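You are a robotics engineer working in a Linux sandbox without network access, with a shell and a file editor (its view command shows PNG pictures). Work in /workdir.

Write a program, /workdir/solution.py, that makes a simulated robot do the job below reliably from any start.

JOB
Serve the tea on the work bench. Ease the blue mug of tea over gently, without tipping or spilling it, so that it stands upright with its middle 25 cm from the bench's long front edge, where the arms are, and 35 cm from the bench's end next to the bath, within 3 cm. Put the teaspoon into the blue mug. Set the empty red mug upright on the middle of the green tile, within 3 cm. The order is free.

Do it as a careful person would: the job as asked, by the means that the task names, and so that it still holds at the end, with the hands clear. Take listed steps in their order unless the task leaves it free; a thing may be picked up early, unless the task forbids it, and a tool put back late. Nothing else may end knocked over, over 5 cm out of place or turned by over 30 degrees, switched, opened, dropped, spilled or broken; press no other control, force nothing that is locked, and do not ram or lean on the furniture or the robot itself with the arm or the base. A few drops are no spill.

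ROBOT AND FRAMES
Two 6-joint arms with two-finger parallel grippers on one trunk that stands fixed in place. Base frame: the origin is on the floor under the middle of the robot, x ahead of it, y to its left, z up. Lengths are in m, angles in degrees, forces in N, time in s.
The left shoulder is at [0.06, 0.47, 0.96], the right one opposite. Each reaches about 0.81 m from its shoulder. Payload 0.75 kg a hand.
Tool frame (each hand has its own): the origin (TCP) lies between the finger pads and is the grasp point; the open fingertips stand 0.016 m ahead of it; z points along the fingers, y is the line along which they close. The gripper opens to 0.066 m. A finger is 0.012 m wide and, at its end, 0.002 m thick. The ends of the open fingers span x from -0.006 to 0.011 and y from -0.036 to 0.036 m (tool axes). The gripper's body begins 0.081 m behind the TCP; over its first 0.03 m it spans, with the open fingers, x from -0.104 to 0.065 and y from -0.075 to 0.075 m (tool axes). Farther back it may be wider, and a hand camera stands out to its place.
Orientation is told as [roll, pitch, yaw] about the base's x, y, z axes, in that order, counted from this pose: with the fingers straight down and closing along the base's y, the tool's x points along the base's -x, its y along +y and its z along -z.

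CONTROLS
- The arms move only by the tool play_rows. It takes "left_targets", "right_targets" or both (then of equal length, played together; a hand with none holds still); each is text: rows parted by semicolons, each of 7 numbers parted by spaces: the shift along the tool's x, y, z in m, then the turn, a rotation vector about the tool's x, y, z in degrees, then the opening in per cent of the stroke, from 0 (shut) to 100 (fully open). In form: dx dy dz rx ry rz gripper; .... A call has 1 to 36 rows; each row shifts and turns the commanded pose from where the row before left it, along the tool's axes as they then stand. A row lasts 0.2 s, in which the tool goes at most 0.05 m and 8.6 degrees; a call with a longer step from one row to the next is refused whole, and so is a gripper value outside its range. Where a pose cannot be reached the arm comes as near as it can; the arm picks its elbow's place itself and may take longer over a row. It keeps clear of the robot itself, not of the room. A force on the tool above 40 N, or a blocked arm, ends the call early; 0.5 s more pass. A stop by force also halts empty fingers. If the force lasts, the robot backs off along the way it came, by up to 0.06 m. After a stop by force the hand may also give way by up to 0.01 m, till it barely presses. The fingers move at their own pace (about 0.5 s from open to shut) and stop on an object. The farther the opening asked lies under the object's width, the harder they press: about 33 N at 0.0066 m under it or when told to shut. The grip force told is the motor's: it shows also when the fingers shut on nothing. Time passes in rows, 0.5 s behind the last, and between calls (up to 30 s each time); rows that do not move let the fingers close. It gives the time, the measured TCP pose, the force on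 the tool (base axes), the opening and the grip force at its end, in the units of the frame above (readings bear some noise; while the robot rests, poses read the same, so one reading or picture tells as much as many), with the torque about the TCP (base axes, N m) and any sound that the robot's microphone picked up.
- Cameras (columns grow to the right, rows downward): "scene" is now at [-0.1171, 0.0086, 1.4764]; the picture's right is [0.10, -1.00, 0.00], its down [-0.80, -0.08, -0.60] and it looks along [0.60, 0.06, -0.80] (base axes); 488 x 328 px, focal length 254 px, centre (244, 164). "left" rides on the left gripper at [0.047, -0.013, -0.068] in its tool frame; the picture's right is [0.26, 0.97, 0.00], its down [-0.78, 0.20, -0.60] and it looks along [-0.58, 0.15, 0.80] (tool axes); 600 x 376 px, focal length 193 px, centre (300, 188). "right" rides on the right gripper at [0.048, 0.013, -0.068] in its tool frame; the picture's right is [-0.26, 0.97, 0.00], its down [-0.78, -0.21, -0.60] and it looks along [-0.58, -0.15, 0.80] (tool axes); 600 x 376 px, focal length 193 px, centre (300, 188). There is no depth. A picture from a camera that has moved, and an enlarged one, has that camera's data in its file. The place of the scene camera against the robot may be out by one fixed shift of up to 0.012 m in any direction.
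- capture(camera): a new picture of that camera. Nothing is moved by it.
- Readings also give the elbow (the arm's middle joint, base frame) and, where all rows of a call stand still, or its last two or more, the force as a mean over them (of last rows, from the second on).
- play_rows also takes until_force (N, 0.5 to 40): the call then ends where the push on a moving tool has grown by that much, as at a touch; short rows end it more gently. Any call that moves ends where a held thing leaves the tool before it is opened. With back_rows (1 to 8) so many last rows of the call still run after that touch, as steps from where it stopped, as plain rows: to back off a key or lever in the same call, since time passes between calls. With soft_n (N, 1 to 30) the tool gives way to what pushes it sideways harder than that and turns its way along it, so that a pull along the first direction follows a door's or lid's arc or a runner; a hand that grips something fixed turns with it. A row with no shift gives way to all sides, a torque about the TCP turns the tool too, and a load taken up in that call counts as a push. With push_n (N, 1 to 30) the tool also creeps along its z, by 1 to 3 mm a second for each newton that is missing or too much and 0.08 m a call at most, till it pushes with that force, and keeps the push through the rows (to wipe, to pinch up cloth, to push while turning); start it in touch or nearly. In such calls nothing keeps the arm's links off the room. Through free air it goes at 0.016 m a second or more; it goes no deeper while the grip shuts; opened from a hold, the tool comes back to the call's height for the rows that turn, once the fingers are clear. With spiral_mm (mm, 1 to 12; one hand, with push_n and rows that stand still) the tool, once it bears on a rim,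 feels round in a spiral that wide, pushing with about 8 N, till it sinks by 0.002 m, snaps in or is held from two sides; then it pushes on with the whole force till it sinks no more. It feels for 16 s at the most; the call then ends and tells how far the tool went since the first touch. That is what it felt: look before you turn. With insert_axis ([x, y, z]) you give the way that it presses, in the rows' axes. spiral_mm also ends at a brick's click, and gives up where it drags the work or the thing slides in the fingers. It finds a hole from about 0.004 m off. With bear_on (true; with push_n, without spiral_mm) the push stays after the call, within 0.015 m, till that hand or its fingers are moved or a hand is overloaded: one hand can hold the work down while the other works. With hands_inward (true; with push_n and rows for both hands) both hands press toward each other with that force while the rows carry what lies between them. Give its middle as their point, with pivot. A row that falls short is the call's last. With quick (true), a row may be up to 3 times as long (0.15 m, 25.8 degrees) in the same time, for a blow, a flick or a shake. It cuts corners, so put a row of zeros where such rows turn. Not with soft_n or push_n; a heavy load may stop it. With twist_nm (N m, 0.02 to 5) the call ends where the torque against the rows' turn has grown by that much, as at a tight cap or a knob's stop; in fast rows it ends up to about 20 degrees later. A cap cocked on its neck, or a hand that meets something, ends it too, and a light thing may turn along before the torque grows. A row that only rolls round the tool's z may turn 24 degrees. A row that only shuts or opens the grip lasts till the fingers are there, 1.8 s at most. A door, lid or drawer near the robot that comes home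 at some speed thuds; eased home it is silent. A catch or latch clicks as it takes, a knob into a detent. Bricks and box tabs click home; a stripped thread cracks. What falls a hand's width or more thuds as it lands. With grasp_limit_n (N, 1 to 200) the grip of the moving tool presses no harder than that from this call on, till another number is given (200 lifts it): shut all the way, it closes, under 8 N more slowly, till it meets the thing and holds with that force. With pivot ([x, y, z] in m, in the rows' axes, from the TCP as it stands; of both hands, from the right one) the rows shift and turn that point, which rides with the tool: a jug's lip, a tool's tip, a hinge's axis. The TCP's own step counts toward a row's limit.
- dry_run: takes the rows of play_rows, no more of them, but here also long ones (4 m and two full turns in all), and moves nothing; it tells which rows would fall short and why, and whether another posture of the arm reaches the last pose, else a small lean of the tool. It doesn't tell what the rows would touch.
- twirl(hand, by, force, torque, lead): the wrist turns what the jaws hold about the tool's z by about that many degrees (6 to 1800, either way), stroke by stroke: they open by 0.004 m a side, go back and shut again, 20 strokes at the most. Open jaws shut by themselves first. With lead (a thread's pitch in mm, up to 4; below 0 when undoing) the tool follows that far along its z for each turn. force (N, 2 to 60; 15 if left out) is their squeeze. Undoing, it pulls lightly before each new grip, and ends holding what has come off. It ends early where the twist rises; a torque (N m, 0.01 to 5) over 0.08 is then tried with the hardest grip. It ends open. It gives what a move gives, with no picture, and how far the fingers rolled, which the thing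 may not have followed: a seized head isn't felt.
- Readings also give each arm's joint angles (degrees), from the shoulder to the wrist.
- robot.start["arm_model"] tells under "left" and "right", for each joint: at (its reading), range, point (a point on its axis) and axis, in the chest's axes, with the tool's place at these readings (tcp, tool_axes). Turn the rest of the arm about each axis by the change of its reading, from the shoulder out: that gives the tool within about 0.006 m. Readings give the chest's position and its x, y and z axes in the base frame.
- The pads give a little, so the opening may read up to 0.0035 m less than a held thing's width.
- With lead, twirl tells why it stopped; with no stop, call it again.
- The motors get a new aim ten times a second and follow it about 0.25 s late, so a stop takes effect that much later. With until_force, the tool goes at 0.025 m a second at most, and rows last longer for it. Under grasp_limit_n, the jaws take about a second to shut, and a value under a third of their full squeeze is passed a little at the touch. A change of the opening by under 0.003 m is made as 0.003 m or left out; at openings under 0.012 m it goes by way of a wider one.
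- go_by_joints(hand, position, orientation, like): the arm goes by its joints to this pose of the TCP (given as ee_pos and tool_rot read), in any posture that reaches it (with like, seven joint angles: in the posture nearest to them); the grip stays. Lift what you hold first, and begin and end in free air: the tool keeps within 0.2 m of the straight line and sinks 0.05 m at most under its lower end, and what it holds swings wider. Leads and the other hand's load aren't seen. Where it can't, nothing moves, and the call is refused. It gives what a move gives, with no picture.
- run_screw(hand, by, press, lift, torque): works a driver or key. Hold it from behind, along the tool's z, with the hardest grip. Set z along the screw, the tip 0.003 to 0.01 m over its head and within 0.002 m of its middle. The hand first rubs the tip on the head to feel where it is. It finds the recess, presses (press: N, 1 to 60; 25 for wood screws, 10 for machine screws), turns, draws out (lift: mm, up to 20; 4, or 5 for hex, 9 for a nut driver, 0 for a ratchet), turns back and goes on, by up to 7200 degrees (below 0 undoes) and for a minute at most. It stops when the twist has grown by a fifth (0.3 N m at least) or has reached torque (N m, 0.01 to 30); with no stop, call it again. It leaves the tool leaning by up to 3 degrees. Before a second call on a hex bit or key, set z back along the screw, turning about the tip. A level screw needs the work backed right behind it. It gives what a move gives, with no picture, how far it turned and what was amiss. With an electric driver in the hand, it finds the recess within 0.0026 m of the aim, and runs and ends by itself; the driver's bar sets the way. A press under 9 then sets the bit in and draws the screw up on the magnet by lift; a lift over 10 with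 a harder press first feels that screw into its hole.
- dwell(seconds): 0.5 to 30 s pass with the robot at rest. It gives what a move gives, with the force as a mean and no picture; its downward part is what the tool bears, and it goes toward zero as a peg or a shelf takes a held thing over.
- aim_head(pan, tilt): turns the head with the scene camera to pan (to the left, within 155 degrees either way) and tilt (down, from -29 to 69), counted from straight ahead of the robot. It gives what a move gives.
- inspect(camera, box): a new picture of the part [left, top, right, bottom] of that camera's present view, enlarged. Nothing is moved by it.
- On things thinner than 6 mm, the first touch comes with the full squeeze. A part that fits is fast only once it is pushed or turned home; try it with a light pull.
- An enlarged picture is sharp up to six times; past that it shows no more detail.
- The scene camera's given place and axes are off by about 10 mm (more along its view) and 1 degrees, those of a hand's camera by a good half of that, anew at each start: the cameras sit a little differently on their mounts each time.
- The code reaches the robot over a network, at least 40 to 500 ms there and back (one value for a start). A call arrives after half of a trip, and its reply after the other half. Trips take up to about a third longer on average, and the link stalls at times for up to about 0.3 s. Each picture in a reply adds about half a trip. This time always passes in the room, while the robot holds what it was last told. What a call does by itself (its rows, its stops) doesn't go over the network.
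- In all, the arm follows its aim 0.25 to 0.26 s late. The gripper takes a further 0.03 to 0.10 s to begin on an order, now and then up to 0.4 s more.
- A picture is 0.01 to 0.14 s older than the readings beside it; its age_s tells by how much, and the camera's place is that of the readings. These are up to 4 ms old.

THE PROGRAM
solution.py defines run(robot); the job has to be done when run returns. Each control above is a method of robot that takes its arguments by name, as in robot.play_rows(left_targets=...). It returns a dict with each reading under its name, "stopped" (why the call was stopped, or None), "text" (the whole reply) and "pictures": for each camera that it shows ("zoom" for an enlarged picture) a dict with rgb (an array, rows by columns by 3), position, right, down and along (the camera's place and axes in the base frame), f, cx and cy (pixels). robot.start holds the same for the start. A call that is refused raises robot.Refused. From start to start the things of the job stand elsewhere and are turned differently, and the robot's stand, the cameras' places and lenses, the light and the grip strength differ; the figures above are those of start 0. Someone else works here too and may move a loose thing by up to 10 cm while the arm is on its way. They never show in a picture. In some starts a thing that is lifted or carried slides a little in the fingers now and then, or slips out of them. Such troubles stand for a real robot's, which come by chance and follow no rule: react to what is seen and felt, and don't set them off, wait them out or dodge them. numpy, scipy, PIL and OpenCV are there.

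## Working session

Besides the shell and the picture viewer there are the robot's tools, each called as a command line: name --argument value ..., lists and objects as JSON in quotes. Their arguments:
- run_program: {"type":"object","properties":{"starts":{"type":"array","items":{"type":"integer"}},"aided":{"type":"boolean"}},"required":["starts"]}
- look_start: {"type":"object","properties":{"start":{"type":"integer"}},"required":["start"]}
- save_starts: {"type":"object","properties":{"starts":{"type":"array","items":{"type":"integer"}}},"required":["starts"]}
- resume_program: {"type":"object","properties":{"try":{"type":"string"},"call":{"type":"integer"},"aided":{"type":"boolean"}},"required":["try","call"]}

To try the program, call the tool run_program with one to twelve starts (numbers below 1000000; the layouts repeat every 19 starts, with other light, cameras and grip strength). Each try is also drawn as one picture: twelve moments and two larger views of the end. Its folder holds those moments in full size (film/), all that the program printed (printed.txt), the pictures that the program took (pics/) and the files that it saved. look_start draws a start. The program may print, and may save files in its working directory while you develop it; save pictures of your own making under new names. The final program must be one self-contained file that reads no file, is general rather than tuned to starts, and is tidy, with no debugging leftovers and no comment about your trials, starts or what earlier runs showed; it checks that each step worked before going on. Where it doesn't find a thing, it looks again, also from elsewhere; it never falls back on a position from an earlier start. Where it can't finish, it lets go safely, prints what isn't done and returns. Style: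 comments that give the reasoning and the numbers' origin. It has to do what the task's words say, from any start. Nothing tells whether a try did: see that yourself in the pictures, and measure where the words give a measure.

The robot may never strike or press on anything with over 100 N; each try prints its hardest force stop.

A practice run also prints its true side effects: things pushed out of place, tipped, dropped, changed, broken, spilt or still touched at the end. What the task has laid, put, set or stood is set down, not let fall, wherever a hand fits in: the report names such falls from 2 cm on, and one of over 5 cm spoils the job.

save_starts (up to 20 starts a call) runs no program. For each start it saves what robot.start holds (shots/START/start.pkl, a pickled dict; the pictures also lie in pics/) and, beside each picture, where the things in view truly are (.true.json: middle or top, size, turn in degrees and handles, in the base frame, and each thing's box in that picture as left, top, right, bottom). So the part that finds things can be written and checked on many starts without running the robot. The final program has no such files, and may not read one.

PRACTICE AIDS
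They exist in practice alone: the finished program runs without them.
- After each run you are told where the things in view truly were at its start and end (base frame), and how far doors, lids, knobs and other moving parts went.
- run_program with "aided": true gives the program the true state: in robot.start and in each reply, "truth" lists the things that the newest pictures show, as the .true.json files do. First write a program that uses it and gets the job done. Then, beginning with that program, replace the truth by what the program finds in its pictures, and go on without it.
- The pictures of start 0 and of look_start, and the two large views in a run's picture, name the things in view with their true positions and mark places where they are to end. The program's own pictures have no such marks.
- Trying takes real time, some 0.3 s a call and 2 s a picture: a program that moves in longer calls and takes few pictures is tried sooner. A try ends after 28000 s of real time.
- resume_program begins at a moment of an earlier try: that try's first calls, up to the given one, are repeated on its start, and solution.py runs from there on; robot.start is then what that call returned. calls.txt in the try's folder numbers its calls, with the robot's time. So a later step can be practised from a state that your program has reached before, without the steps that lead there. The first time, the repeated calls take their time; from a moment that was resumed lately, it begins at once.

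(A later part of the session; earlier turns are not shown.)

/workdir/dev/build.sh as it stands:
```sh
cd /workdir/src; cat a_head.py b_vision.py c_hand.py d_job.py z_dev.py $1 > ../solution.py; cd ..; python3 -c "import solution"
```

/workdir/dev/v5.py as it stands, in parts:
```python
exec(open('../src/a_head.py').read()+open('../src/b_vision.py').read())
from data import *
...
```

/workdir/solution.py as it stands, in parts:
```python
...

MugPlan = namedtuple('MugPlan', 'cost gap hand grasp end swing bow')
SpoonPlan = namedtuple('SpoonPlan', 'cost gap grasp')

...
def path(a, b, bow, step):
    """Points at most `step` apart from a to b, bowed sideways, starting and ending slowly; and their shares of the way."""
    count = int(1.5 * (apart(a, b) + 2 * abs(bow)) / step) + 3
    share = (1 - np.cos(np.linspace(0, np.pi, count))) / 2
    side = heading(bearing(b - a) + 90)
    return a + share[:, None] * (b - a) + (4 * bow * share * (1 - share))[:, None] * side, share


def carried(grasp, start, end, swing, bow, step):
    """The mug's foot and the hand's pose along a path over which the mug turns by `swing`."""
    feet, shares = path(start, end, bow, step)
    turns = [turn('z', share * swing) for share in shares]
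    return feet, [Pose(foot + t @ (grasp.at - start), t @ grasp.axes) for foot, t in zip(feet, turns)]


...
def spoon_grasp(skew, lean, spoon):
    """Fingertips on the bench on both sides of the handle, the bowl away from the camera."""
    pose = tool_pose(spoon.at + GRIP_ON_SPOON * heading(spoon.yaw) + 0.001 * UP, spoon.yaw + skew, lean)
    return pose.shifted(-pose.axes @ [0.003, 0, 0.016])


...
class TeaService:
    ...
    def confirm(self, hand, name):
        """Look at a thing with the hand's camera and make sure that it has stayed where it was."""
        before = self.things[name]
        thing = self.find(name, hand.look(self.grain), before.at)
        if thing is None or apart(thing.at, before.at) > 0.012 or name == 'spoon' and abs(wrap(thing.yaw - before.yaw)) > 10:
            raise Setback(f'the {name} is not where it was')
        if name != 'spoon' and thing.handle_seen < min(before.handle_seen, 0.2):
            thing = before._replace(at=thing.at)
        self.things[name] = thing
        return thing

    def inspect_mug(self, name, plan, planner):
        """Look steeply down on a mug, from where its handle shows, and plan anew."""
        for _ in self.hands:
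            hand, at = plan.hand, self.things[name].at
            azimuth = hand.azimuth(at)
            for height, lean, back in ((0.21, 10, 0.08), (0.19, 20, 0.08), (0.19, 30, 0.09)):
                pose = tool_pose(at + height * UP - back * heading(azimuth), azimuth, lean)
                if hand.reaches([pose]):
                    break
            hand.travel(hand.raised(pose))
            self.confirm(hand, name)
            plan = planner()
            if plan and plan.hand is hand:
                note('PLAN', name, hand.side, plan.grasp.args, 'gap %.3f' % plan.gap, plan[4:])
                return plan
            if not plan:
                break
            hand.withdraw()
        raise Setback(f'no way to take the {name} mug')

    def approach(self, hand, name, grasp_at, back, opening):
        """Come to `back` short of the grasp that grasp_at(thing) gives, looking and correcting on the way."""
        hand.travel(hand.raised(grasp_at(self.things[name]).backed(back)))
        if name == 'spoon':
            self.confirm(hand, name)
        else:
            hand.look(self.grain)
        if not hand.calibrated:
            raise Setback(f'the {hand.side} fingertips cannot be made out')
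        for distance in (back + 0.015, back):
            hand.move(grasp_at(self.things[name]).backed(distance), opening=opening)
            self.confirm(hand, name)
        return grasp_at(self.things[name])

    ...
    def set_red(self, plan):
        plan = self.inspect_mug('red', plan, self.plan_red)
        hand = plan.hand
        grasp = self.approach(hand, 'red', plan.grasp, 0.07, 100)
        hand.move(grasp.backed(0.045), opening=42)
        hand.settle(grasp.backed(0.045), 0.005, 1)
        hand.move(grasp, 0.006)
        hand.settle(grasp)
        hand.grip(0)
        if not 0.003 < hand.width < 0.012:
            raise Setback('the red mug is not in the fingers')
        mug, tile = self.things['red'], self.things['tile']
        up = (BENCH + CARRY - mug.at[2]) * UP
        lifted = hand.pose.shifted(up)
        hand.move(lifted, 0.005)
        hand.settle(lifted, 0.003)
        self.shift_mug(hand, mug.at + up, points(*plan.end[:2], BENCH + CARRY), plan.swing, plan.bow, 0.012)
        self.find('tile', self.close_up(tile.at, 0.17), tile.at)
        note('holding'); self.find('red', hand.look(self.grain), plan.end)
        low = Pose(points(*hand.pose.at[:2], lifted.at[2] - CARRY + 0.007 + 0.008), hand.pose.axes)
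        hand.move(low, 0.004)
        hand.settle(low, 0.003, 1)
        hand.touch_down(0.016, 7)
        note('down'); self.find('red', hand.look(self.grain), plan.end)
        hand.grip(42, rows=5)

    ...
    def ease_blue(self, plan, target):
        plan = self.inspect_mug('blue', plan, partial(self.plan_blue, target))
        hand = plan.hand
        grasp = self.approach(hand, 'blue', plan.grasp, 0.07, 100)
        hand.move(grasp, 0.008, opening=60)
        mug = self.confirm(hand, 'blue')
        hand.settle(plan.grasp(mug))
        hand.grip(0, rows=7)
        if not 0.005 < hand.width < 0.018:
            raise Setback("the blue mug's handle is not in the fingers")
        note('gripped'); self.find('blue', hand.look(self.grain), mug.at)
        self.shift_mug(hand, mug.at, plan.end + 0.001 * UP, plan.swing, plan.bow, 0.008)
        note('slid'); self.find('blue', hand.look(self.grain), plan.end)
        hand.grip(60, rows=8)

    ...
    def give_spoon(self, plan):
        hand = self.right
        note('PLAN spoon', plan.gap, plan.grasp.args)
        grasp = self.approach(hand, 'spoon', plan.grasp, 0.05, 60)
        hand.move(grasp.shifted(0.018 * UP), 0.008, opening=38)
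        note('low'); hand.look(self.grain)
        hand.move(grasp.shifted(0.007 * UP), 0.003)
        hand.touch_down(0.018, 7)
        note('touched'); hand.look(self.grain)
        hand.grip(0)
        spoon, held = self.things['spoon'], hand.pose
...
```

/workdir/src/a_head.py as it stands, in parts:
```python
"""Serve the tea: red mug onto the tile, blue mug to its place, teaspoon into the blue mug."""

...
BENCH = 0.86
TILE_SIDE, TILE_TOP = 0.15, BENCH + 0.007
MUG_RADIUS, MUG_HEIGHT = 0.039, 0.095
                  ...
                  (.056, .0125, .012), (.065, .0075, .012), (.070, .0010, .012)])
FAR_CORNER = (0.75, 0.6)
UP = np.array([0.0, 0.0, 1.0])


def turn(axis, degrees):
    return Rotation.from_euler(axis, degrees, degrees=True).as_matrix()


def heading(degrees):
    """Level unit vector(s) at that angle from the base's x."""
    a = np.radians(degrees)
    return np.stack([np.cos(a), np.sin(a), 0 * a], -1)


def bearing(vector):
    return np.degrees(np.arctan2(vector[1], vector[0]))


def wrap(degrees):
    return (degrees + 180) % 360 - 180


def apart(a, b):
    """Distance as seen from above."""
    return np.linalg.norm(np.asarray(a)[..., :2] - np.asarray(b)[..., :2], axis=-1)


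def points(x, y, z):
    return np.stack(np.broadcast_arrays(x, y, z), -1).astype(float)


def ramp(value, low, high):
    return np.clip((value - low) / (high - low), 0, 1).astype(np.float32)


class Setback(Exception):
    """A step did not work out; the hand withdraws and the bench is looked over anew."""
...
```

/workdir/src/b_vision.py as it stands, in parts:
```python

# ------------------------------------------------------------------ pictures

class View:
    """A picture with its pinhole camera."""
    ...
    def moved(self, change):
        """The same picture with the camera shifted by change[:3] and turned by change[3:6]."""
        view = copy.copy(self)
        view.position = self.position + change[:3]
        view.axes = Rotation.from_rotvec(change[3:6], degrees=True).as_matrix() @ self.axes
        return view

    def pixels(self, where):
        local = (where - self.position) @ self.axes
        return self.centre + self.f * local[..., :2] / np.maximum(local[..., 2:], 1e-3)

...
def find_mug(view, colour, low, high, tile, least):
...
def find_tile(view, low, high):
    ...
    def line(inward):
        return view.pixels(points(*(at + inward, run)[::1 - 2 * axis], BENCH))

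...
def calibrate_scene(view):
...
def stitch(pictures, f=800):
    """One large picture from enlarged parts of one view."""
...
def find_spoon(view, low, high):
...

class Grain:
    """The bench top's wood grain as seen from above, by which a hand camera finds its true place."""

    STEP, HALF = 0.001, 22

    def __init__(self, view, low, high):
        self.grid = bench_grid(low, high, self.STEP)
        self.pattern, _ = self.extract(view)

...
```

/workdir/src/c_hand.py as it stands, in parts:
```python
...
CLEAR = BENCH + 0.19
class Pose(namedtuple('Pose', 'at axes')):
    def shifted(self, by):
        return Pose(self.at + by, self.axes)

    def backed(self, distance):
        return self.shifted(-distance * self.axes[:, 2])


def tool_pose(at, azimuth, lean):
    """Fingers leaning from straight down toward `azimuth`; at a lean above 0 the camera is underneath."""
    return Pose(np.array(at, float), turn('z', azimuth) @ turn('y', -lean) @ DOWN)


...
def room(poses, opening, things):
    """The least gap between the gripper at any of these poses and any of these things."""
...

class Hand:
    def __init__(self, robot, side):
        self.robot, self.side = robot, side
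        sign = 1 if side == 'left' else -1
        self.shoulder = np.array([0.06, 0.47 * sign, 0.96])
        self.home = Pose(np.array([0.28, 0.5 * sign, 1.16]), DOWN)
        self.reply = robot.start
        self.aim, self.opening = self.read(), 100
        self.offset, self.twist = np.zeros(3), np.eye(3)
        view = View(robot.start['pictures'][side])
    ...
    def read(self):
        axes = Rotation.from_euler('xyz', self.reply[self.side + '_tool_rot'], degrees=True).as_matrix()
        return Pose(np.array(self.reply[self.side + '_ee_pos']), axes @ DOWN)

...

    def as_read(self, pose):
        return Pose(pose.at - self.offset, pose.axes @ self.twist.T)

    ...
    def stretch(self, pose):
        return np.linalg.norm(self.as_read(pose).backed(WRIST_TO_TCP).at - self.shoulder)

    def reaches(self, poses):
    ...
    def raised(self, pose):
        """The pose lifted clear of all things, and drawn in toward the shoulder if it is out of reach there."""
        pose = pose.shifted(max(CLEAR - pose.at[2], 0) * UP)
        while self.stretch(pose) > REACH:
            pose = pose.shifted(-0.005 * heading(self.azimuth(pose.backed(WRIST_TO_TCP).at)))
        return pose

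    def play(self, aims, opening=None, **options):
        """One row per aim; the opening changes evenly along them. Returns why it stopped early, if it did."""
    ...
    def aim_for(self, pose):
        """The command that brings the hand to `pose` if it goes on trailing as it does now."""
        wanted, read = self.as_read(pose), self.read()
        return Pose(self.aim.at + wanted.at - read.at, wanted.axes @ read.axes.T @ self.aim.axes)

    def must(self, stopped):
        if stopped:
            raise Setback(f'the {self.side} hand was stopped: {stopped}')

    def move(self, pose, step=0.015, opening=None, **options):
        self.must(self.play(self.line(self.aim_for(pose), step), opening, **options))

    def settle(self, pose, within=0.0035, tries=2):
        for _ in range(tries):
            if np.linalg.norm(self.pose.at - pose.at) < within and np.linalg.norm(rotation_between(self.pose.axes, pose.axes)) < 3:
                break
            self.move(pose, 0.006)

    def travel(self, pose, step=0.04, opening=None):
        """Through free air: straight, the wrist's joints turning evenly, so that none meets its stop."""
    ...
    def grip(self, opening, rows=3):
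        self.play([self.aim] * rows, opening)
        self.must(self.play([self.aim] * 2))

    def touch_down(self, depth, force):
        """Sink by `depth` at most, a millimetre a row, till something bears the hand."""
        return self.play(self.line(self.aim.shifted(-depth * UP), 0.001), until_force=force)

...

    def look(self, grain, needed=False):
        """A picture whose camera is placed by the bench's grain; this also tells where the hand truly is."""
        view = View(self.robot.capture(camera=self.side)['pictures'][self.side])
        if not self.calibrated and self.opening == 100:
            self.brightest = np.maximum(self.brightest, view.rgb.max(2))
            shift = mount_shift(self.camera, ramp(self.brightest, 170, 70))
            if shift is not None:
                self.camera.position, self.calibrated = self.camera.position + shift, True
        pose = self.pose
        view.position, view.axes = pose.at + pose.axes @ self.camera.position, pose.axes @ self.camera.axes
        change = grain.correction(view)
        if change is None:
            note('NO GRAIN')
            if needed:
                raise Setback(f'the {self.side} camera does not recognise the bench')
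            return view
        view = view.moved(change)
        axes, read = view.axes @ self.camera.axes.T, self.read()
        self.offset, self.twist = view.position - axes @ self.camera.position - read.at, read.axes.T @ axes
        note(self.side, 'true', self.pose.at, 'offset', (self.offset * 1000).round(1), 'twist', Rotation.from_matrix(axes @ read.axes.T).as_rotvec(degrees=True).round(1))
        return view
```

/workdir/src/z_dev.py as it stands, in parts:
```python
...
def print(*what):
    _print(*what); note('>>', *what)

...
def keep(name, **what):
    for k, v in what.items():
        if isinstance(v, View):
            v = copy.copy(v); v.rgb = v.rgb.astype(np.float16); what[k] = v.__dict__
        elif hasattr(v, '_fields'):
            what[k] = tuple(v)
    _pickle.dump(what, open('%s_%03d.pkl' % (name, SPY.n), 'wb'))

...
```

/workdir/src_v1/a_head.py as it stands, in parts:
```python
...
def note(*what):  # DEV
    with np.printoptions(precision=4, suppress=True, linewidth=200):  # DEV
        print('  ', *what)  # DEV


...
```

```bash
cd /workdir; cat > src/d_job.py <<'E'


# ------------------------------------------------------------------ the job

GRIP_ON_SPOON = -0.022
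CARRY = 0.024
HANDLE_SHIFT = 0.019
TOLERANCE = 0.024

MugPlan = namedtuple('MugPlan', 'cost gap hand grasp end swing bow')
SpoonPlan = namedtuple('SpoonPlan', 'cost gap hand grasp')


def foot_for(target, yaw):
    return target - HANDLE_SHIFT / 2 * heading(yaw)


def miss(mug, target):
    return max(apart(mug.at, target), apart(mug.at + HANDLE_SHIFT * heading(mug.yaw), target))


def path(a, b, bow, step):
    """Points at most `step` apart from a to b, bowed sideways, starting and ending slowly; and their shares of the way."""
    count = int(1.5 * (apart(a, b) + 2 * abs(bow)) / step) + 3
    share = (1 - np.cos(np.linspace(0, np.pi, count))) / 2
    side = heading(bearing(b - a) + 90)
    return a + share[:, None] * (b - a) + (4 * bow * share * (1 - share))[:, None] * side, share


def carried(grasp, start, end, swing, bow, step):
    """The mug's foot and the hand's pose along a path over which the mug turns by `swing`."""
    feet, shares = path(start, end, bow, step)
    turns = [turn('z', share * swing) for share in shares]
    return feet, [Pose(foot + t @ (grasp.at - start), t @ grasp.axes) for foot, t in zip(feet, turns)]


def rim_grasp(azimuth, side, lean, mug):
    at = mug.at + 0.037 * heading(azimuth + 90 * side) + 0.082 * UP + 0.00012 * lean * heading(azimuth)
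    return tool_pose(at, azimuth, lean)


def handle_grasp(yaw, lean, mug):
    return tool_pose(points(*mug.at[:2], BENCH) + 0.062 * heading(yaw) + 0.034 * UP, yaw + 180, lean)


def spoon_grasp(skew, lean, spoon):
    """Fingertips on the bench on both sides of the handle, the bowl away from the camera."""
    pose = tool_pose(spoon.at + GRIP_ON_SPOON * heading(spoon.yaw) + 0.001 * UP, spoon.yaw + skew, lean)
    return pose.shifted(-pose.axes @ [0.003, 0, 0.016])


def dip_pose(tip, azimuth, mug, height):
    droop = np.degrees(np.arctan2(tip[2] - 0.013, -tip[0]))
    axes = tool_pose(mug.at, azimuth + 180, np.clip(droop - 68, -72, -15)).axes
    at = mug.at - 0.011 * heading(azimuth) + height * UP - axes @ tip
    return Pose(points(*at[:2], max(at[2], mug.at[2] + 0.101)), axes)


def cheapest(plans):
    return min((plan for plan in plans if plan.gap > 0.004), key=lambda plan: plan.cost, default=None)


def tightness(gap):
    return 3000 * max(0.022 - gap, 0)


class TeaService:
    def __init__(self, robot):
        self.robot = robot
        self.hands = Hand(robot, 'left'), Hand(robot, 'right')
        self.things = dict.fromkeys(('tile', 'red', 'blue', 'spoon'))
        self.spoon_given = False

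    # -- looking

    def enlarged(self, area, columns, rows):
        size = np.array(self.wide.rgb.shape[1::-1])
        px = np.clip(self.wide.pixels(area), 0, size)
        low, high = px.min(0), px.max(0)
        xs, ys = np.linspace(low[0], high[0], columns + 1), np.linspace(low[1], high[1], rows + 1)
        boxes = [[int(xs[i]), int(ys[j]), int(np.ceil(xs[i + 1])), int(np.ceil(ys[j + 1]))] for i in range(columns) for j in range(rows)]
        view = View(stitch([self.robot.inspect(camera='scene', box=box)['pictures']['zoom'] for box in boxes]))
        return view.moved(self.scene_change)

    def overview(self):
        return self.enlarged(points([0.14, 0.14, 0.85, 0.85], [-0.6, 0.6, -0.6, 0.6], BENCH), 3, 2)

    def close_up(self, where, half, height=0.1):
        return self.enlarged(where + np.array(list(itertools.product((-half, half), (-half, half), (0, height)))), 1, 1)

    def learn_bench(self):
        self.scene_change = np.zeros(6)
        for pan, tilt in ((0, 48), (-8, 44), (8, 52)):
            self.robot.aim_head(pan=pan, tilt=tilt)
            self.wide = View(self.robot.capture(camera='scene')['pictures']['scene'])
            view = self.overview()
            if found := calibrate_scene(view):
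                self.scene_change, self.corner = found
                self.goal = points(*(self.corner + [0.25, 0.35]), BENCH)
                return view.moved(self.scene_change)
        return None

    def find(self, name, view, near=None, within=0.12):
        low, high = (self.corner, FAR_CORNER) if near is None else (near[:2] - within, near[:2] + within)
        if name == 'tile':
            return find_tile(view, low, high)
        if name == 'spoon':
            return find_spoon(view, np.maximum(low, self.corner), np.minimum(high, (0.65, 0.35)))
        mug, before = find_mug(view, name, low, high, self.things['tile'], 0.35 if near is None else 0.2), self.things[name]
        if mug and before and mug.handle_seen < min(before.handle_seen, 0.15):
            return before._replace(at=mug.at)
        return mug

    def seek(self, name):
        """Look for a thing that the head does not see with the hands' cameras."""
        for hand in self.hands:
            for azimuth in (-60, -30, 0):
                azimuth *= np.sign(hand.shoulder[1])
                hand.travel(tool_pose(points(*hand.shoulder[:2], BENCH + 0.22) + 0.4 * heading(azimuth), azimuth, -10))
                if thing := self.find(name, hand.look(self.grain)):
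                    break
            hand.withdraw()
            if thing:
                return thing
        return None

    def survey(self, view):
        self.view, self.grain = view, Grain(view, self.corner, (0.85, 0.65))
        keep('survey', view=view)
        for name in ('tile', 'red', 'blue'):
            self.things[name] = self.find(name, view) or self.seek(name)
        blue, spoon = self.things['blue'], self.find('spoon', view)
        self.spoon_given = bool(blue) and not spoon and spoon_in(self.close_up(blue.at, 0.08, 0.14), blue)
        self.things['spoon'] = None if self.spoon_given else spoon or self.seek('spoon')

    def others(self, *names):
        return [thing for name, thing in self.things.items() if thing and name not in names]

    def confirm(self, hand, name):
        """Look at a thing with the hand's camera and make sure that it has stayed where it was."""
        before, view = self.things[name], hand.look(self.grain)
        keep('confirm_' + name, view=view, before=before)
        thing = self.find(name, view, before.at)
        if not thing or apart(thing.at, before.at) > 0.012 or name == 'spoon' and abs(wrap(thing.yaw - before.yaw)) > 10:
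            raise Setback(f'the {NAMES[name]} is not where it was')
        self.things[name] = thing
        return thing

    def inspect_mug(self, name, plan, planner):
        """Look steeply down on a mug, from where its handle shows, and plan anew."""
        for _ in self.hands:
            hand, at = plan.hand, self.things[name].at
            azimuth = hand.azimuth(at)
            for height, lean, back in ((0.21, 10, 0.08), (0.19, 20, 0.08), (0.19, 30, 0.09)):
                pose = tool_pose(at + height * UP - back * heading(azimuth), azimuth, lean)
                if hand.reaches([pose]):
                    break
            hand.travel(hand.raised(pose))
            self.confirm(hand, name)
            plan = planner()
            if plan and plan.hand is hand:
                note('PLAN', name, hand.side, np.array(plan.grasp.args), 'gap %.3f' % plan.gap, *plan[4:])
                return plan
            if not plan:
                break
            hand.withdraw()
        raise Setback(f'there is no way to take the {NAMES[name]}')

    # -- moves that the jobs share

    def approach(self, hand, name, grasp_at, back, opening):
        """Come to `back` short of the grasp that grasp_at(thing) gives, looking and correcting on the way."""
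        hand.travel(hand.raised(grasp_at(self.things[name]).backed(back)))
        hand.look(self.grain, needed=True)
        if not hand.calibrated:
            raise Setback(f'the {hand.side} fingertips cannot be made out')
        for distance in (back + 0.015, back):
            hand.move(grasp_at(self.things[name]).backed(distance), opening=opening)
            self.confirm(hand, name)
        return grasp_at(self.things[name])

    def shift_mug(self, hand, name, end, swing=0, bow=0, step=0.008):
        """Take the held mug's foot to `end`, turning it by `swing`, with the hand kept at its height."""
        mug = self.things[name]
        _, poses = carried(hand.pose, mug.at, points(*end[:2], mug.at[2]), swing, bow, step)
        for first in range(0, len(poses) - 1, 7):
            wanted, aim = hand.as_read(poses[first]), hand.aim_for(poses[first])
            hand.must(hand.play([Pose(pose.at + aim.at - wanted.at, pose.axes @ wanted.axes.T @ aim.axes)
                                 for pose in map(hand.as_read, poses[first + 1:first + 8])]))
            if hand.width < 0.002:
                raise Setback(f'the {NAMES[name]} has slipped from the fingers')
        self.things[name] = mug._replace(at=end, yaw=mug.yaw + swing)

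    # -- the red mug

    def plan_red(self):
        mug, tile, things, plans = self.things['red'], self.things['tile'], self.others('red', 'tile', 'spoon'), []
        for hand, lean, side, skew in itertools.product(self.hands, (15, 25, 35), (1, -1), (0, 25, -25, 50, -50)):
            azimuth = hand.azimuth(mug.at) + skew
            swing = wrap(hand.azimuth(tile.at) - hand.azimuth(mug.at))
            end = foot_for(tile.at, mug.yaw + swing)
            grasp_at = partial(rim_grasp, azimuth, side, lean)
            grasp = grasp_at(mug)
            last = carried(grasp, mug.at, end, swing, 0, 1)[1][-1]
            if abs(wrap(azimuth + 90 * side - mug.yaw)) < 55 or not hand.reaches([grasp.backed(0.085), last.backed(0.06), last.shifted(0.02 * UP)]):
                continue
            for bow in (0, 0.05, -0.05, 0.1, -0.1):
                feet, poses = carried(grasp, mug.at, end, swing, bow, 0.04)
                gap = min(room(poses, 42, things), mug_room(feet, things))
                cost = lean + abs(skew) / 3 + 200 * abs(bow) + 300 * max(hand.stretch(grasp), hand.stretch(last), 0.53) + tightness(gap)
                plans.append(MugPlan(cost, gap, hand, grasp_at, end, swing, bow))
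        return cheapest(plans)

    def set_red(self, plan):
        plan = self.inspect_mug('red', plan, self.plan_red)
        hand, tile = plan.hand, self.things['tile']
        grasp = self.approach(hand, 'red', plan.grasp, 0.07, 100)
        hand.move(grasp.backed(0.045), opening=42)
        hand.settle(grasp.backed(0.045), 0.005, 1)
        hand.move(grasp, 0.006)
        hand.settle(grasp)
        hand.grip(0)
        if not 0.002 < hand.width < 0.012:
            raise Setback('the red mug is not in the fingers')
        above_foot = hand.pose.at[2] - self.things['red'].at[2]
        try:
            lifted = hand.at_height(BENCH + CARRY + above_foot)
            hand.move(lifted, 0.005)
            hand.settle(lifted, 0.003)
            self.shift_mug(hand, 'red', plan.end, plan.swing, plan.bow, 0.012)
            now = self.find('tile', self.close_up(tile.at, 0.19), tile.at) or tile
            shift = now.at - tile.at
            if (apart(now.at, tile.at) > 0.012 and hand.reaches([hand.pose.shifted(shift)])
                    and mug_room(path(plan.end, plan.end + shift, 0, 0.02)[0], self.others('red', 'tile', 'spoon')) > 0.01):
                self.shift_mug(hand, 'red', plan.end + shift)
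        finally:
            if hand.width > 0.002:
                hand.touch_down(TILE_TOP + above_foot, 0.017)
        hand.grip(42, rows=5)

    # -- the blue mug

    def plan_blue(self, target):
        mug, things, plans = self.things['blue'], self.others('blue'), []
        for hand, part, lean, swing in itertools.product(self.hands, (1, 0.6, 0.3), (45, 38), (0, 15, -15, 30, -30, 45, -45, 60, -60)):
            end = mug.at + part * (foot_for(target, mug.yaw + swing) - mug.at)
            grasp_at = partial(handle_grasp, mug.yaw, lean)
            grasp = grasp_at(mug)
            last = carried(grasp, mug.at, end, swing, 0, 1)[1][-1]
            if not hand.reaches([grasp, grasp.backed(0.085), last, last.backed(0.06)]):
                continue
            for bow in (0, 0.02, -0.02, 0.05, -0.05, 0.1, -0.1):
                feet, poses = carried(grasp, mug.at, end, swing, bow, 0.03)
                gap = min(room(poses, 40, things), room([grasp.backed(0.07)], 100, things), mug_room(feet, things))
                cost = (150 * (1 - part) + abs(swing) * (0.3 if part == 1 else 2) - 3 * lean + 300 * abs(bow)
                        + 300 * max(hand.stretch(grasp), hand.stretch(last), 0.53) + tightness(gap))
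                plans.append(MugPlan(cost, gap, hand, grasp_at, end, swing, bow))
                if not tightness(gap):
                    break
        return cheapest(plans)

    def ease_blue(self, plan, target):
        plan = self.inspect_mug('blue', plan, partial(self.plan_blue, target))
        hand = plan.hand
        grasp = self.approach(hand, 'blue', plan.grasp, 0.07, 100)
        hand.move(grasp.backed(0.02), 0.008, opening=60)
        hand.look(self.grain)
        hand.move(grasp, 0.005)
        hand.settle(grasp)
        hand.grip(0, rows=7)
        if not 0.008 < hand.width < 0.02:
            raise Setback("the blue mug's handle is not in the fingers")
        self.shift_mug(hand, 'blue', plan.end, plan.swing, plan.bow)
        for _ in range(2):
            mug = self.find('blue', hand.look(self.grain), plan.end, 0.03)
            if not mug or apart(mug.at, plan.end) < 0.006:
                break
            self.things['blue'] = self.things['blue']._replace(at=mug.at)
            self.shift_mug(hand, 'blue', plan.end, step=0.004)
        hand.grip(60, rows=8)

    # -- the spoon

    def dip_azimuth(self, hand, mug, tip=(-0.092, 0, 0.01)):
        for skew in (35, 45, 25, 60, 10, -35, -50):
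            azimuth = hand.azimuth(mug.at) - np.sign(hand.shoulder[1]) * skew
            poses = [dip_pose(tip, azimuth, mug, height) for height in (0.012, 0.13)]
            if hand.reaches(poses) and room([poses[0], poses[0].backed(0.065)], 30, self.others('spoon', 'blue')) > 0.015:
                return azimuth
        return None

    def plan_spoon(self, mug):
        spoon, things, plans = self.things['spoon'], [mug] + self.others('spoon', 'blue', 'tile'), []
        for hand, lean, skew in itertools.product(self.hands, (5, 15), (0, 8, -8, 16, -16)):
            grasp_at = partial(spoon_grasp, skew, lean)
            grasp = grasp_at(spoon)
            if hand.reaches([grasp, grasp.backed(0.065)]) and self.dip_azimuth(hand, mug) is not None:
                gap = min(room([grasp], 38, things), room([grasp.backed(0.05)], 60, things))
                plans.append(SpoonPlan(lean + 3 * abs(skew) + 100 * hand.stretch(grasp) + tightness(gap), gap, hand, grasp_at))
        return cheapest(plans)

    def give_spoon(self, plan):
        hand = plan.hand
        note('PLAN spoon', hand.side, 'gap %.3f' % plan.gap, plan.grasp.args)
        grasp = self.approach(hand, 'spoon', plan.grasp, 0.05, 60)
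        hand.move(grasp.shifted(0.018 * UP), 0.008, opening=38)
        hand.look(self.grain)
        hand.move(grasp.shifted(0.01 * UP), 0.003)
        hand.touch_down(grasp.at[2], 0.012)
        hand.grip(0)
        if not 0.0005 < hand.width < 0.012:
            raise Setback('the teaspoon is not in the fingers')
        spoon, held = self.things['spoon'], hand.pose
        tip = (spoon.at + 0.07 * heading(spoon.yaw) + 0.012 * UP - held.at) @ held.axes
        note('tip', tip)
        try:
            hand.move(held.shifted(0.04 * UP), 0.008)
            hand.move(hand.raised(held), 0.02)
            self.dip(hand, tip)
        except Setback:
            if hand.width > 0.0005:
                hand.move(hand.at_height(BENCH + 0.23))
                hand.travel(hand.raised(held), 0.03)
                hand.move(held.shifted(0.025 * UP))
                hand.touch_down(held.at[2], 0.005)
            raise
        hand.grip(30, rows=4)

    def dip(self, hand, tip):
        mug = self.things['blue']
        for _ in range(4):
            azimuth = self.dip_azimuth(hand, mug, tip)
            if azimuth is None:
                raise Setback('the teaspoon cannot be brought over the blue mug')
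            hand.travel(dip_pose(tip, azimuth, mug, MUG_HEIGHT + 0.035), 0.03)
            hand.look(self.grain)
            if hand.width < 0.0005:
                raise Setback('the teaspoon has slipped from the fingers')
            view = self.close_up(mug.at, 0.15, 0.24)
            keep('held', view=view, pose=hand.pose, tip=tip, truth=SPY.truth.get('teaspoon'), mug=mug)
            mug = self.find('blue', view, mug.at)
            if not mug:
                raise Setback('the blue mug is out of sight')
            if apart(hand.pose.at, dip_pose(tip, azimuth, mug, 0).at) < 0.02:
                break
        else:
            raise Setback('the teaspoon does not come to hang over the blue mug')
        entry = dip_pose(tip, azimuth, mug, MUG_HEIGHT + 0.01)
        hand.move(entry, 0.006)
        hand.settle(entry, 0.004)
        hand.move(dip_pose(tip, azimuth, mug, 0.05), 0.008)
        hand.move(dip_pose(tip, azimuth, mug, 0.012), 0.005)
        hand.robot.capture(camera=hand.side)  # DEV

    # -- the order of the work

    def undone(self):
        red, blue, tile = (self.things[name] for name in ('red', 'blue', 'tile'))
        done = {'red': red and tile and miss(red, tile.at) < TOLERANCE, 'blue': blue and miss(blue, self.goal) < TOLERANCE,
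                'spoon': self.spoon_given}
        return [name for name in done if not done[name]]

    def steps(self):
        """The steps that can be taken now, the best first, each with the name of the job that it serves."""
        undone = self.undone()
        red, blue, tile, spoon = (self.things[name] for name in ('red', 'blue', 'tile', 'spoon'))
        if 'red' in undone and red and tile and (plan := self.plan_red()):
            yield 'red', partial(self.set_red, plan)
        slide = 'blue' in undone and blue and self.plan_blue(self.goal)
        now = spoon and blue and self.plan_spoon(blue)
        later = spoon and slide and self.plan_spoon(blue._replace(at=self.goal, yaw=blue.yaw + slide.swing))
        slide_first = slide and (not spoon or later and min(later.gap, slide.gap, 0.015) >= min(now.gap if now else 0, 0.015))
        if slide_first:
            yield 'blue', partial(self.ease_blue, slide, self.goal)
        if now:
            yield 'spoon', partial(self.give_spoon, now)
        elif spoon and blue:
            for distance, side in itertools.product((0.05, 0.1), (0, 40, -40, 80, -80)):
                aside = blue._replace(at=blue.at + distance * heading(bearing(blue.at - spoon.at) + side))
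                if (then := self.plan_spoon(aside)) and then.gap > 0.012 and (plan := self.plan_blue(aside.at)):
                    yield 'spoon', partial(self.ease_blue, plan, aside.at)
                    break
        if slide and not slide_first:
            yield 'blue', partial(self.ease_blue, slide, self.goal)

    def attempt(self, step):
        """Take a step and bring both hands home, whatever came of it."""
        for action in (step, *(hand.withdraw for hand in self.hands * 2)):
            try:
                action()
            except (Setback, self.robot.Refused) as trouble:
                print('Setback:', trouble)

    def serve(self):
        self.attempt(lambda: None)
        view = self.learn_bench()
        if view is None:
            return list(JOBS)
        tries = dict.fromkeys(JOBS, 0)
        while True:
            self.attempt(partial(self.survey, view))
            t = self.things
            note('STATE', self.undone(), 'red %.3f' % miss(t['red'], t['tile'].at) if t['red'] and t['tile'] else None, 'blue %.3f' % miss(t['blue'], self.goal) if t['blue'] else None)
            steps = [(name, step) for name, step in self.steps() if tries[name] < 6]
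            if not steps:
                return self.undone()
            name, step = min(steps, key=lambda option: tries[option[0]] // 3)
            tries[name] += 1
            self.attempt(step)
            view = self.overview()


def run(robot):
    undone = TeaService(robot).serve()
    for name in undone:
        print('Not done:', JOBS[name])
    if not undone:
        print('The tea is served.')
E
python3 - <<'E'
def sub(f,a,b,n=1):
    s=open(f).read(); assert s.count(a)>=1,(f,a); s=s.replace(a,b,n); open(f,'w').write(s)
sub('src/a_head.py','FAR_CORNER = (0.75, 0.6)\n','''FAR_CORNER = (0.75, 0.6)
NAMES = {'red': 'red mug', 'blue': 'blue mug', 'spoon': 'teaspoon'}
JOBS = {'red': 'the red mug on the middle of the tile', 'blue': 'the blue mug in its place', 'spoon': 'the teaspoon in the blue mug'}
''')
f='src/c_hand.py'
sub(f,'''class Hand:
''','''def mug_room(feet, things):
    """The least gap between a mug along this path and these things; a thing that is close at the outset counts less."""
    allowance = 0.02 * ramp(apart(feet, feet[0]), 0.03, 0)
    return min([(thing.gap(feet) - MUG_RADIUS + allowance).min() for thing in things], default=1)


class Hand:
''')
sub(f,'''    def as_read(self, pose):''','''    def at_height(self, height):
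        return Pose(points(*self.pose.at[:2], height), self.pose.axes)

    def as_read(self, pose):''')
s=open(f).read()
a=s.index('    def touch_down'); b=s.index('    def look(')
s=s[:a]+'''    def touch_down(self, height, beyond):
        """Sink till the hand is borne, which is expected with the TCP at `height` or up to `beyond` lower."""
        if self.pose.at[2] > height + 0.011:
            self.move(self.at_height(height + 0.008), 0.004)
        for _ in range(3):
            self.play(self.line(self.aim_for(self.at_height(height - beyond)), 0.001), until_force=7)
            if self.pose.at[2] < height + 0.003:
                break

    def withdraw(self):
        if self.pose.at[2] < CLEAR - 0.02:
            if self.opening < 30:
                self.grip(36, rows=4)
            self.play(self.line(self.as_read(self.pose.backed(0.065)), 0.012))
            self.play(self.line(self.as_read(self.raised(self.pose)), 0.03))
        if np.linalg.norm(self.aim.at - self.home.at) > 0.001:
            self.twist = np.eye(3)
            self.travel(self.home.shifted(self.offset), opening=100)

'''+s[b:]
open(f,'w').write(s)
sub('src/b_vision.py','class Grain:','''def spoon_in(view, mug):
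    keep('in', view=view, mug=mug)
    return True


class Grain:''')
E
sh dev/build.sh; cat > dev/sum.sh <<'E'
for d in "$@"; do echo "== $d"; grep -E "STATE|>>|PLAN|NO GRAIN|SOUND|left the tool|40 N|blocked" $d/log.txt | cut -c1-${W:-150} | sed 's/^ *//'; done
E
```

```text
(no output)
```

run_program --starts '[1,2,3,4,5,16]' --aided true

```text
start 1: the program ran to its end; ended at 305 s after 173 calls; force stops 0; side effects: none; picture: runs/013_start1/film.png
truly, at the start (base frame, m): mug middle [0.467, -0.034, 0.907], turned 180.0 degrees; work bench top [0.64, 0.37, 0.86], turned -180.0 degrees; teaspoon middle [0.343, -0.249, 0.867], turned -177.0 degrees; mug middle [0.413, 0.313, 0.907], turned 180.0 degrees; wall tile middle [0.523, 0.157, 0.863], turned -1.0 degrees; roller wheel middle [0.535, -0.33, 0.881], turned to 0.0 degrees (shut 0.0, open 360.0)
truly, at the end (base frame, m): mug middle [0.49, -0.131, 0.907], turned 180.0 degrees; work bench top [0.64, 0.37, 0.86], turned -180.0 degrees; teaspoon middle [0.518, -0.126, 0.925], turned -114.0 degrees; mug middle [0.519, 0.153, 0.914], turned 170.0 degrees; wall tile middle [0.523, 0.157, 0.863], turned -1.0 degrees; roller wheel middle [0.535, -0.33, 0.881], turned to 0.0 degrees (shut 0.0, open 360.0); levelling wedge middle [0.61, 0.495, 0.868], turned -180.0 degrees
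truly, parts that move: roller wheel turns from 0 (shut) to 360 (open) degrees: 0 at the start, 0 to 0 on the way, 0 at the end; stud finder button slides from 0 (shut) to 3 (open) mm: -0 at the start, -0 to -0 on the way, -0 at the end; sealant gun trigger turns from 0 (shut) to 19 (open) degrees: -0 at the start, -0 to -0 on the way, -0 at the end; sprayer pump slides from 0 (shut) to 55 (open) mm: -0 at the start, -0 to -0 on the way, -0 at the end; heat gun switch turns from 0 (shut) to 50 (open) degrees: -0 at the start, -0 to -0 on the way, -0 at the end
Setback: the teaspoon is not where it was
Setback: the teaspoon is not where it was
Setback: the teaspoon is not where it was
Setback: the teaspoon is not where it was
Setback: the teaspoon is not where it was
Not done: the teaspoon in the blue mug

start 2: the program ran to its end; ended at 182 s after 132 calls; force stops 0; side effects: none; picture: runs/013_start2/film.png
truly, at the start (base frame, m): mug middle [0.359, 0.182, 0.907], turned 180.0 degrees; work bench top [0.59, 0.42, 0.86], turned -180.0 degrees; teaspoon middle [0.26, -0.085, 0.867], turned -62.0 degrees; mug middle [0.331, 0.418, 0.907], turned 180.0 degrees; wall tile middle [0.52, 0.25, 0.863], turned -180.0 degrees; roller wheel middle [0.485, -0.28, 0.881], turned to 0.0 degrees (shut 0.0, open 360.0); thread tape middle [0.64, 0.18, 0.868], turned -180.0 degrees
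truly, at the end (base frame, m): mug middle [0.442, -0.076, 0.907], turned 163.0 degrees; work bench top [0.59, 0.42, 0.86], turned -180.0 degrees; teaspoon middle [0.472, -0.058, 0.933], turned -107.0 degrees; mug middle [0.511, 0.252, 0.914], turned 174.0 degrees; wall tile middle [0.52, 0.25, 0.863], turned -180.0 degrees; levelling wedge middle [0.56, 0.545, 0.868], turned -180.0 degrees; roller wheel middle [0.485, -0.28, 0.881], turned to 0.0 degrees (shut 0.0, open 360.0); carpenter's pencil middle [0.58, 0.59, 0.863], turned -180.0 degrees; stud finder middle [0.55, 0.69, 0.874], turned -90.0 degrees
truly, parts that move: roller wheel turns from 0 (shut) to 360 (open) degrees: 0 at the start, 0 to 0 on the way, 0 at the end; stud finder button slides from 0 (shut) to 3 (open) mm: -0 at the start, -0 to -0 on the way, -0 at the end; damp meter button slides from 0 (shut) to 3 (open) mm: -0 at the start, -0 to -0 on the way, -0 at the end; sealant gun trigger turns from 0 (shut) to 19 (open) degrees: -0 at the start, -0 to -0 on the way, -0 at the end; sprayer pump slides from 0 (shut) to 55 (open) mm: -0 at the start, -0 to -0 on the way, -0 at the end; heat gun switch turns from 0 (shut) to 50 (open) degrees: -0 at the start, -0 to -0 on the way, -0 at the end
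Setback: the red mug is not in the fingers
The tea is served.

start 3: the program ran to its end; ended at 162 s after 107 calls; force stops 0; side effects: none; picture: runs/013_start3/film.png
truly, at the start (base frame, m): mug middle [0.416, 0.029, 0.907], turned 180.0 degrees; work bench top [0.64, 0.37, 0.86], turned 180.0 degrees; teaspoon middle [0.434, -0.295, 0.867], turned -112.0 degrees; mug middle [0.383, 0.194, 0.907], turned 180.0 degrees; wall tile middle [0.53, 0.198, 0.863], turned 179.0 degrees; roller wheel middle [0.535, -0.33, 0.881], turned to 0.0 degrees (shut 0.0, open 360.0)
truly, at the end (base frame, m): mug middle [0.491, -0.128, 0.907], turned -173.0 degrees; work bench top [0.64, 0.37, 0.86], turned 180.0 degrees; teaspoon middle [0.51, -0.114, 0.926], turned -106.0 degrees; mug middle [0.525, 0.19, 0.914], turned -166.0 degrees; wall tile middle [0.53, 0.198, 0.863], turned 179.0 degrees; roller wheel middle [0.535, -0.33, 0.881], turned to 0.0 degrees (shut 0.0, open 360.0); levelling wedge middle [0.61, 0.495, 0.868], turned 180.0 degrees
truly, parts that move: roller wheel turns from 0 (shut) to 360 (open) degrees: 0 at the start, 0 to 0 on the way, 0 at the end; stud finder button slides from 0 (shut) to 3 (open) mm: -0 at the start, -0 to -0 on the way, -0 at the end; sealant gun trigger turns from 0 (shut) to 19 (open) degrees: -0 at the start, -0 to -0 on the way, -0 at the end; sprayer pump slides from 0 (shut) to 55 (open) mm: -0 at the start, -0 to -0 on the way, -0 at the end; heat gun switch turns from 0 (shut) to 50 (open) degrees: -0 at the start, -0 to -0 on the way, -0 at the end
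The tea is served.

start 4: the program ran to its end; ended at 163 s after 135 calls; force stops 0; side effects: none; picture: runs/013_start4/film.png
truly, at the start (base frame, m): mug middle [0.35, 0.137, 0.907], turned 180.0 degrees; work bench top [0.59, 0.37, 0.86], turned -180.0 degrees; teaspoon middle [0.286, -0.15, 0.867], turned -111.0 degrees; mug middle [0.278, 0.361, 0.907], turned 180.0 degrees; wall tile middle [0.481, 0.307, 0.863], turned -96.0 degrees; roller wheel middle [0.485, -0.33, 0.881], turned to 0.0 degrees (shut 0.0, open 360.0); levelling wedge middle [0.56, 0.495, 0.868], turned -180.0 degrees; seam roller middle [0.571, -0.342, 0.875], turned 180.0 degrees
truly, at the end (base frame, m): mug middle [0.44, -0.128, 0.907], turned 131.0 degrees; teaspoon middle [0.458, -0.13, 0.926], turned -88.0 degrees; mug middle [0.478, 0.301, 0.914], turned -156.0 degrees; wall tile middle [0.481, 0.307, 0.863], turned -96.0 degrees; roller wheel middle [0.485, -0.33, 0.881], turned to 0.0 degrees (shut 0.0, open 360.0); levelling wedge middle [0.56, 0.495, 0.868], turned -180.0 degrees; stud finder middle [0.55, 0.64, 0.874], turned -90.0 degrees; carpenter's pencil middle [0.58, 0.54, 0.863], turned -180.0 degrees
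truly, parts that move: roller wheel turns from 0 (shut) to 360 (open) degrees: 0 at the start, 0 to 0 on the way, 0 at the end; stud finder button slides from 0 (shut) to 3 (open) mm: -0 at the start, -0 to -0 on the way, -0 at the end; damp meter button slides from 0 (shut) to 3 (open) mm: -0 at the start, -0 to -0 on the way, -0 at the end; sealant gun trigger turns from 0 (shut) to 19 (open) degrees: -0 at the start, -0 to -0 on the way, -0 at the end
Setback: the red mug is not in the fingers
The tea is served.

start 5: the program ran to its end; ended at 183 s after 129 calls; force stops 0; side effects: none; picture: runs/013_start5/film.png
truly, at the start (base frame, m): mug middle [0.451, 0.101, 0.907], turned 180.0 degrees; work bench top [0.59, 0.42, 0.86], turned 180.0 degrees; teaspoon middle [0.456, -0.175, 0.867], turned 10.0 degrees; mug middle [0.356, 0.202, 0.907], turned 180.0 degrees; wall tile middle [0.52, 0.25, 0.863], turned 180.0 degrees; roller wheel middle [0.485, -0.28, 0.881], turned to 0.0 degrees (shut 0.0, open 360.0)
truly, at the end (base frame, m): mug middle [0.439, -0.076, 0.907], turned 166.0 degrees; work bench top [0.59, 0.42, 0.86], turned 180.0 degrees; teaspoon middle [0.463, -0.058, 0.932], turned -102.0 degrees; mug middle [0.512, 0.244, 0.914], turned -155.0 degrees; wall tile middle [0.52, 0.25, 0.863], turned 180.0 degrees; levelling wedge middle [0.56, 0.545, 0.868], turned 180.0 degrees; roller wheel middle [0.485, -0.28, 0.881], turned to 0.0 degrees (shut 0.0, open 360.0); carpenter's pencil middle [0.58, 0.59, 0.863], turned 180.0 degrees; stud finder middle [0.55, 0.69, 0.874], turned -90.0 degrees
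truly, parts that move: roller wheel turns from 0 (shut) to 360 (open) degrees: 0 at the start, 0 to 0 on the way, 0 at the end; stud finder button slides from 0 (shut) to 3 (open) mm: -0 at the start, -0 to -0 on the way, -0 at the end; sealant gun trigger turns from 0 (shut) to 19 (open) degrees: -0 at the start, -0 to -0 on the way, -0 at the end; heat gun switch turns from 0 (shut) to 50 (open) degrees: -0 at the start, -0 to -0 on the way, -0 at the end; sprayer pump slides from 0 (shut) to 55 (open) mm: -0 at the start, -0 to -0 on the way, -0 at the end
Setback: the red mug is not in the fingers
The tea is served.

start 16: the program ran to its end; ended at 150 s after 104 calls; force stops 0; side effects: none; picture: runs/013_start16/film.png
truly, at the start (base frame, m): mug middle [0.377, 0.044, 0.907], turned 180.0 degrees; work bench top [0.59, 0.47, 0.86], turned -180.0 degrees; teaspoon middle [0.298, -0.137, 0.867], turned 157.0 degrees; mug middle [0.29, 0.328, 0.907], turned 180.0 degrees; wall tile middle [0.449, 0.338, 0.863], turned -10.0 degrees; roller wheel middle [0.485, -0.23, 0.881], turned to 0.0 degrees (shut 0.0, open 360.0); thread tape middle [0.64, 0.23, 0.868], turned -180.0 degrees
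truly, at the end (base frame, m): mug middle [0.441, -0.031, 0.907], turned -179.0 degrees; work bench top [0.59, 0.47, 0.86], turned -180.0 degrees; teaspoon middle [0.469, -0.006, 0.933], turned -103.0 degrees; mug middle [0.445, 0.341, 0.914], turned -170.0 degrees; wall tile middle [0.449, 0.338, 0.863], turned -10.0 degrees; levelling wedge middle [0.56, 0.595, 0.868], turned -180.0 degrees; roller wheel middle [0.485, -0.23, 0.881], turned to 0.0 degrees (shut 0.0, open 360.0)
truly, parts that move: roller wheel turns from 0 (shut) to 360 (open) degrees: 0 at the start, 0 to 0 on the way, 0 at the end; stud finder button slides from 0 (shut) to 3 (open) mm: -0 at the start, -0 to -0 on the way, -0 at the end; sealant gun trigger turns from 0 (shut) to 19 (open) degrees: -0 at the start, -0 to -0 on the way, -0 at the end; sprayer pump slides from 0 (shut) to 55 (open) mm: -0 at the start, -0 to -0 on the way, -0 at the end
The tea is served.
```

```bash
cd /workdir; sh dev/sum.sh runs/013_*
```

```text
== runs/013_start1
STATE ['red', 'blue', 'spoon'] red 0.193 blue 0.102
PLAN red left [-25.555  -1.     15.   ] gap 0.077 [0.5331 0.1334 0.867 ] -10.2813133752733 0
STATE ['blue', 'spoon'] red 0.018 blue 0.103
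PLAN blue right [-178.   45.] gap 0.052 [ 0.5095 -0.1522  0.86  ] 0 0
STATE ['spoon'] red 0.018 blue 0.013
PLAN spoon right gap 0.047 (0, 5)
STATE ['spoon'] red 0.018 blue 0.014
PLAN spoon right gap 0.231 (16, 5)
>> Setback: the teaspoon is not where it was
STATE ['spoon'] red 0.018 blue 0.014
PLAN spoon right gap 0.231 (16, 5)
>> Setback: the teaspoon is not where it was
STATE ['spoon'] red 0.018 blue 0.014
PLAN spoon right gap 0.231 (16, 5)
>> Setback: the teaspoon is not where it was
STATE ['spoon'] red 0.018 blue 0.014
PLAN spoon right gap 0.231 (16, 5)
>> Setback: the teaspoon is not where it was
STATE ['spoon'] red 0.018 blue 0.014
PLAN spoon right gap 0.231 (16, 5)
>> Setback: the teaspoon is not where it was
STATE ['spoon'] red 0.018 blue 0.014
>> Not done: the teaspoon in the blue mug
== runs/013_start16
STATE ['red', 'blue', 'spoon'] red 0.160 blue 0.101
PLAN red left [-26.7151   1.      15.    ] gap 0.212 [0.468  0.3527 0.867 ] 10.097989626230401 0
STATE ['blue', 'spoon'] red 0.018 blue 0.101
PLAN blue right [-178.   45.] gap 0.052 [ 0.4685 -0.0188  0.86  ] 0 0
STATE ['spoon'] red 0.018 blue 0.013
PLAN spoon right gap 0.044 (0, 5)
STATE [] red 0.018 blue 0.013
>> The tea is served.
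== runs/013_start2
STATE ['red', 'blue', 'spoon'] red 0.254 blue 0.273
PLAN red left [-11.1558   1.      15.    ] gap 0.062 [0.5292 0.2418 0.867 ] -14.985410981963554 0
>> Setback: the red mug is not in the fingers
STATE ['red', 'blue', 'spoon'] red 0.232 blue 0.272
PLAN red left [-21.5187   1.      15.    ] gap 0.058 [0.5296 0.2438 0.867 ] -4.6178446068150265 0
STATE ['blue', 'spoon'] red 0.010 blue 0.273
PLAN blue left [-180.   45.] gap 0.025 [ 0.4593 -0.0873  0.86  ] -15 0
STATE ['spoon'] red 0.010 blue 0.013
PLAN spoon right gap 0.058 (0, 5)
STATE [] red 0.010 blue 0.014
>> The tea is served.
== runs/013_start3
STATE ['red', 'blue', 'spoon'] red 0.146 blue 0.176
PLAN red left [-38.8588   1.      15.    ] gap 0.088 [0.5484 0.1947 0.867 ] 8.838514180704038 0
STATE ['blue', 'spoon'] red 0.017 blue 0.176
PLAN blue right [-178.   45.] gap 0.062 [ 0.5182 -0.1328  0.86  ] 0 0
STATE ['spoon'] red 0.017 blue 0.012
PLAN spoon right gap 0.051 (0, 5)
STATE [] red 0.017 blue 0.013
>> The tea is served.
== runs/013_start4
STATE ['red', 'blue', 'spoon'] red 0.211 blue 0.284
PLAN red left [-25.9081   1.      15.    ] gap 0.117 [0.4778 0.3082 0.867 ] 4.211413713946399 0
>> Setback: the red mug is not in the fingers
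STATE ['red', 'blue', 'spoon'] red 0.199 blue 0.284
PLAN red left [-41.4095   1.      15.    ] gap 0.062 [0.4769 0.3114 0.867 ] 19.716572274136382 0
STATE ['blue', 'spoon'] red 0.017 blue 0.284
PLAN spoon right gap 0.154 (8, 5)
STATE ['blue'] red 0.017 blue 0.284
PLAN blue left [162.  45.] gap 0.096 [ 0.4428 -0.1407  0.86  ] -30 0
STATE [] red 0.017 blue 0.010
>> The tea is served.
== runs/013_start5
STATE ['red', 'blue', 'spoon'] red 0.169 blue 0.180
PLAN red left [-38.7535   1.      15.    ] gap 0.049 [0.5308 0.2671 0.867 ] 14.774766695739288 0
>> Setback: the red mug is not in the fingers
STATE ['red', 'blue', 'spoon'] red 0.253 blue 0.180
PLAN red left [-48.8494   1.      15.    ] gap 0.055 [0.5307 0.2687 0.867 ] 24.899640908442052 0
STATE ['blue', 'spoon'] red 0.013 blue 0.180
PLAN blue left [-180.   45.] gap 0.042 [ 0.4617 -0.0656  0.86  ] -15 0
STATE ['spoon'] red 0.013 blue 0.011
PLAN spoon right gap 0.010 (0, 15)
STATE [] red 0.013 blue 0.011
>> The tea is served.
```

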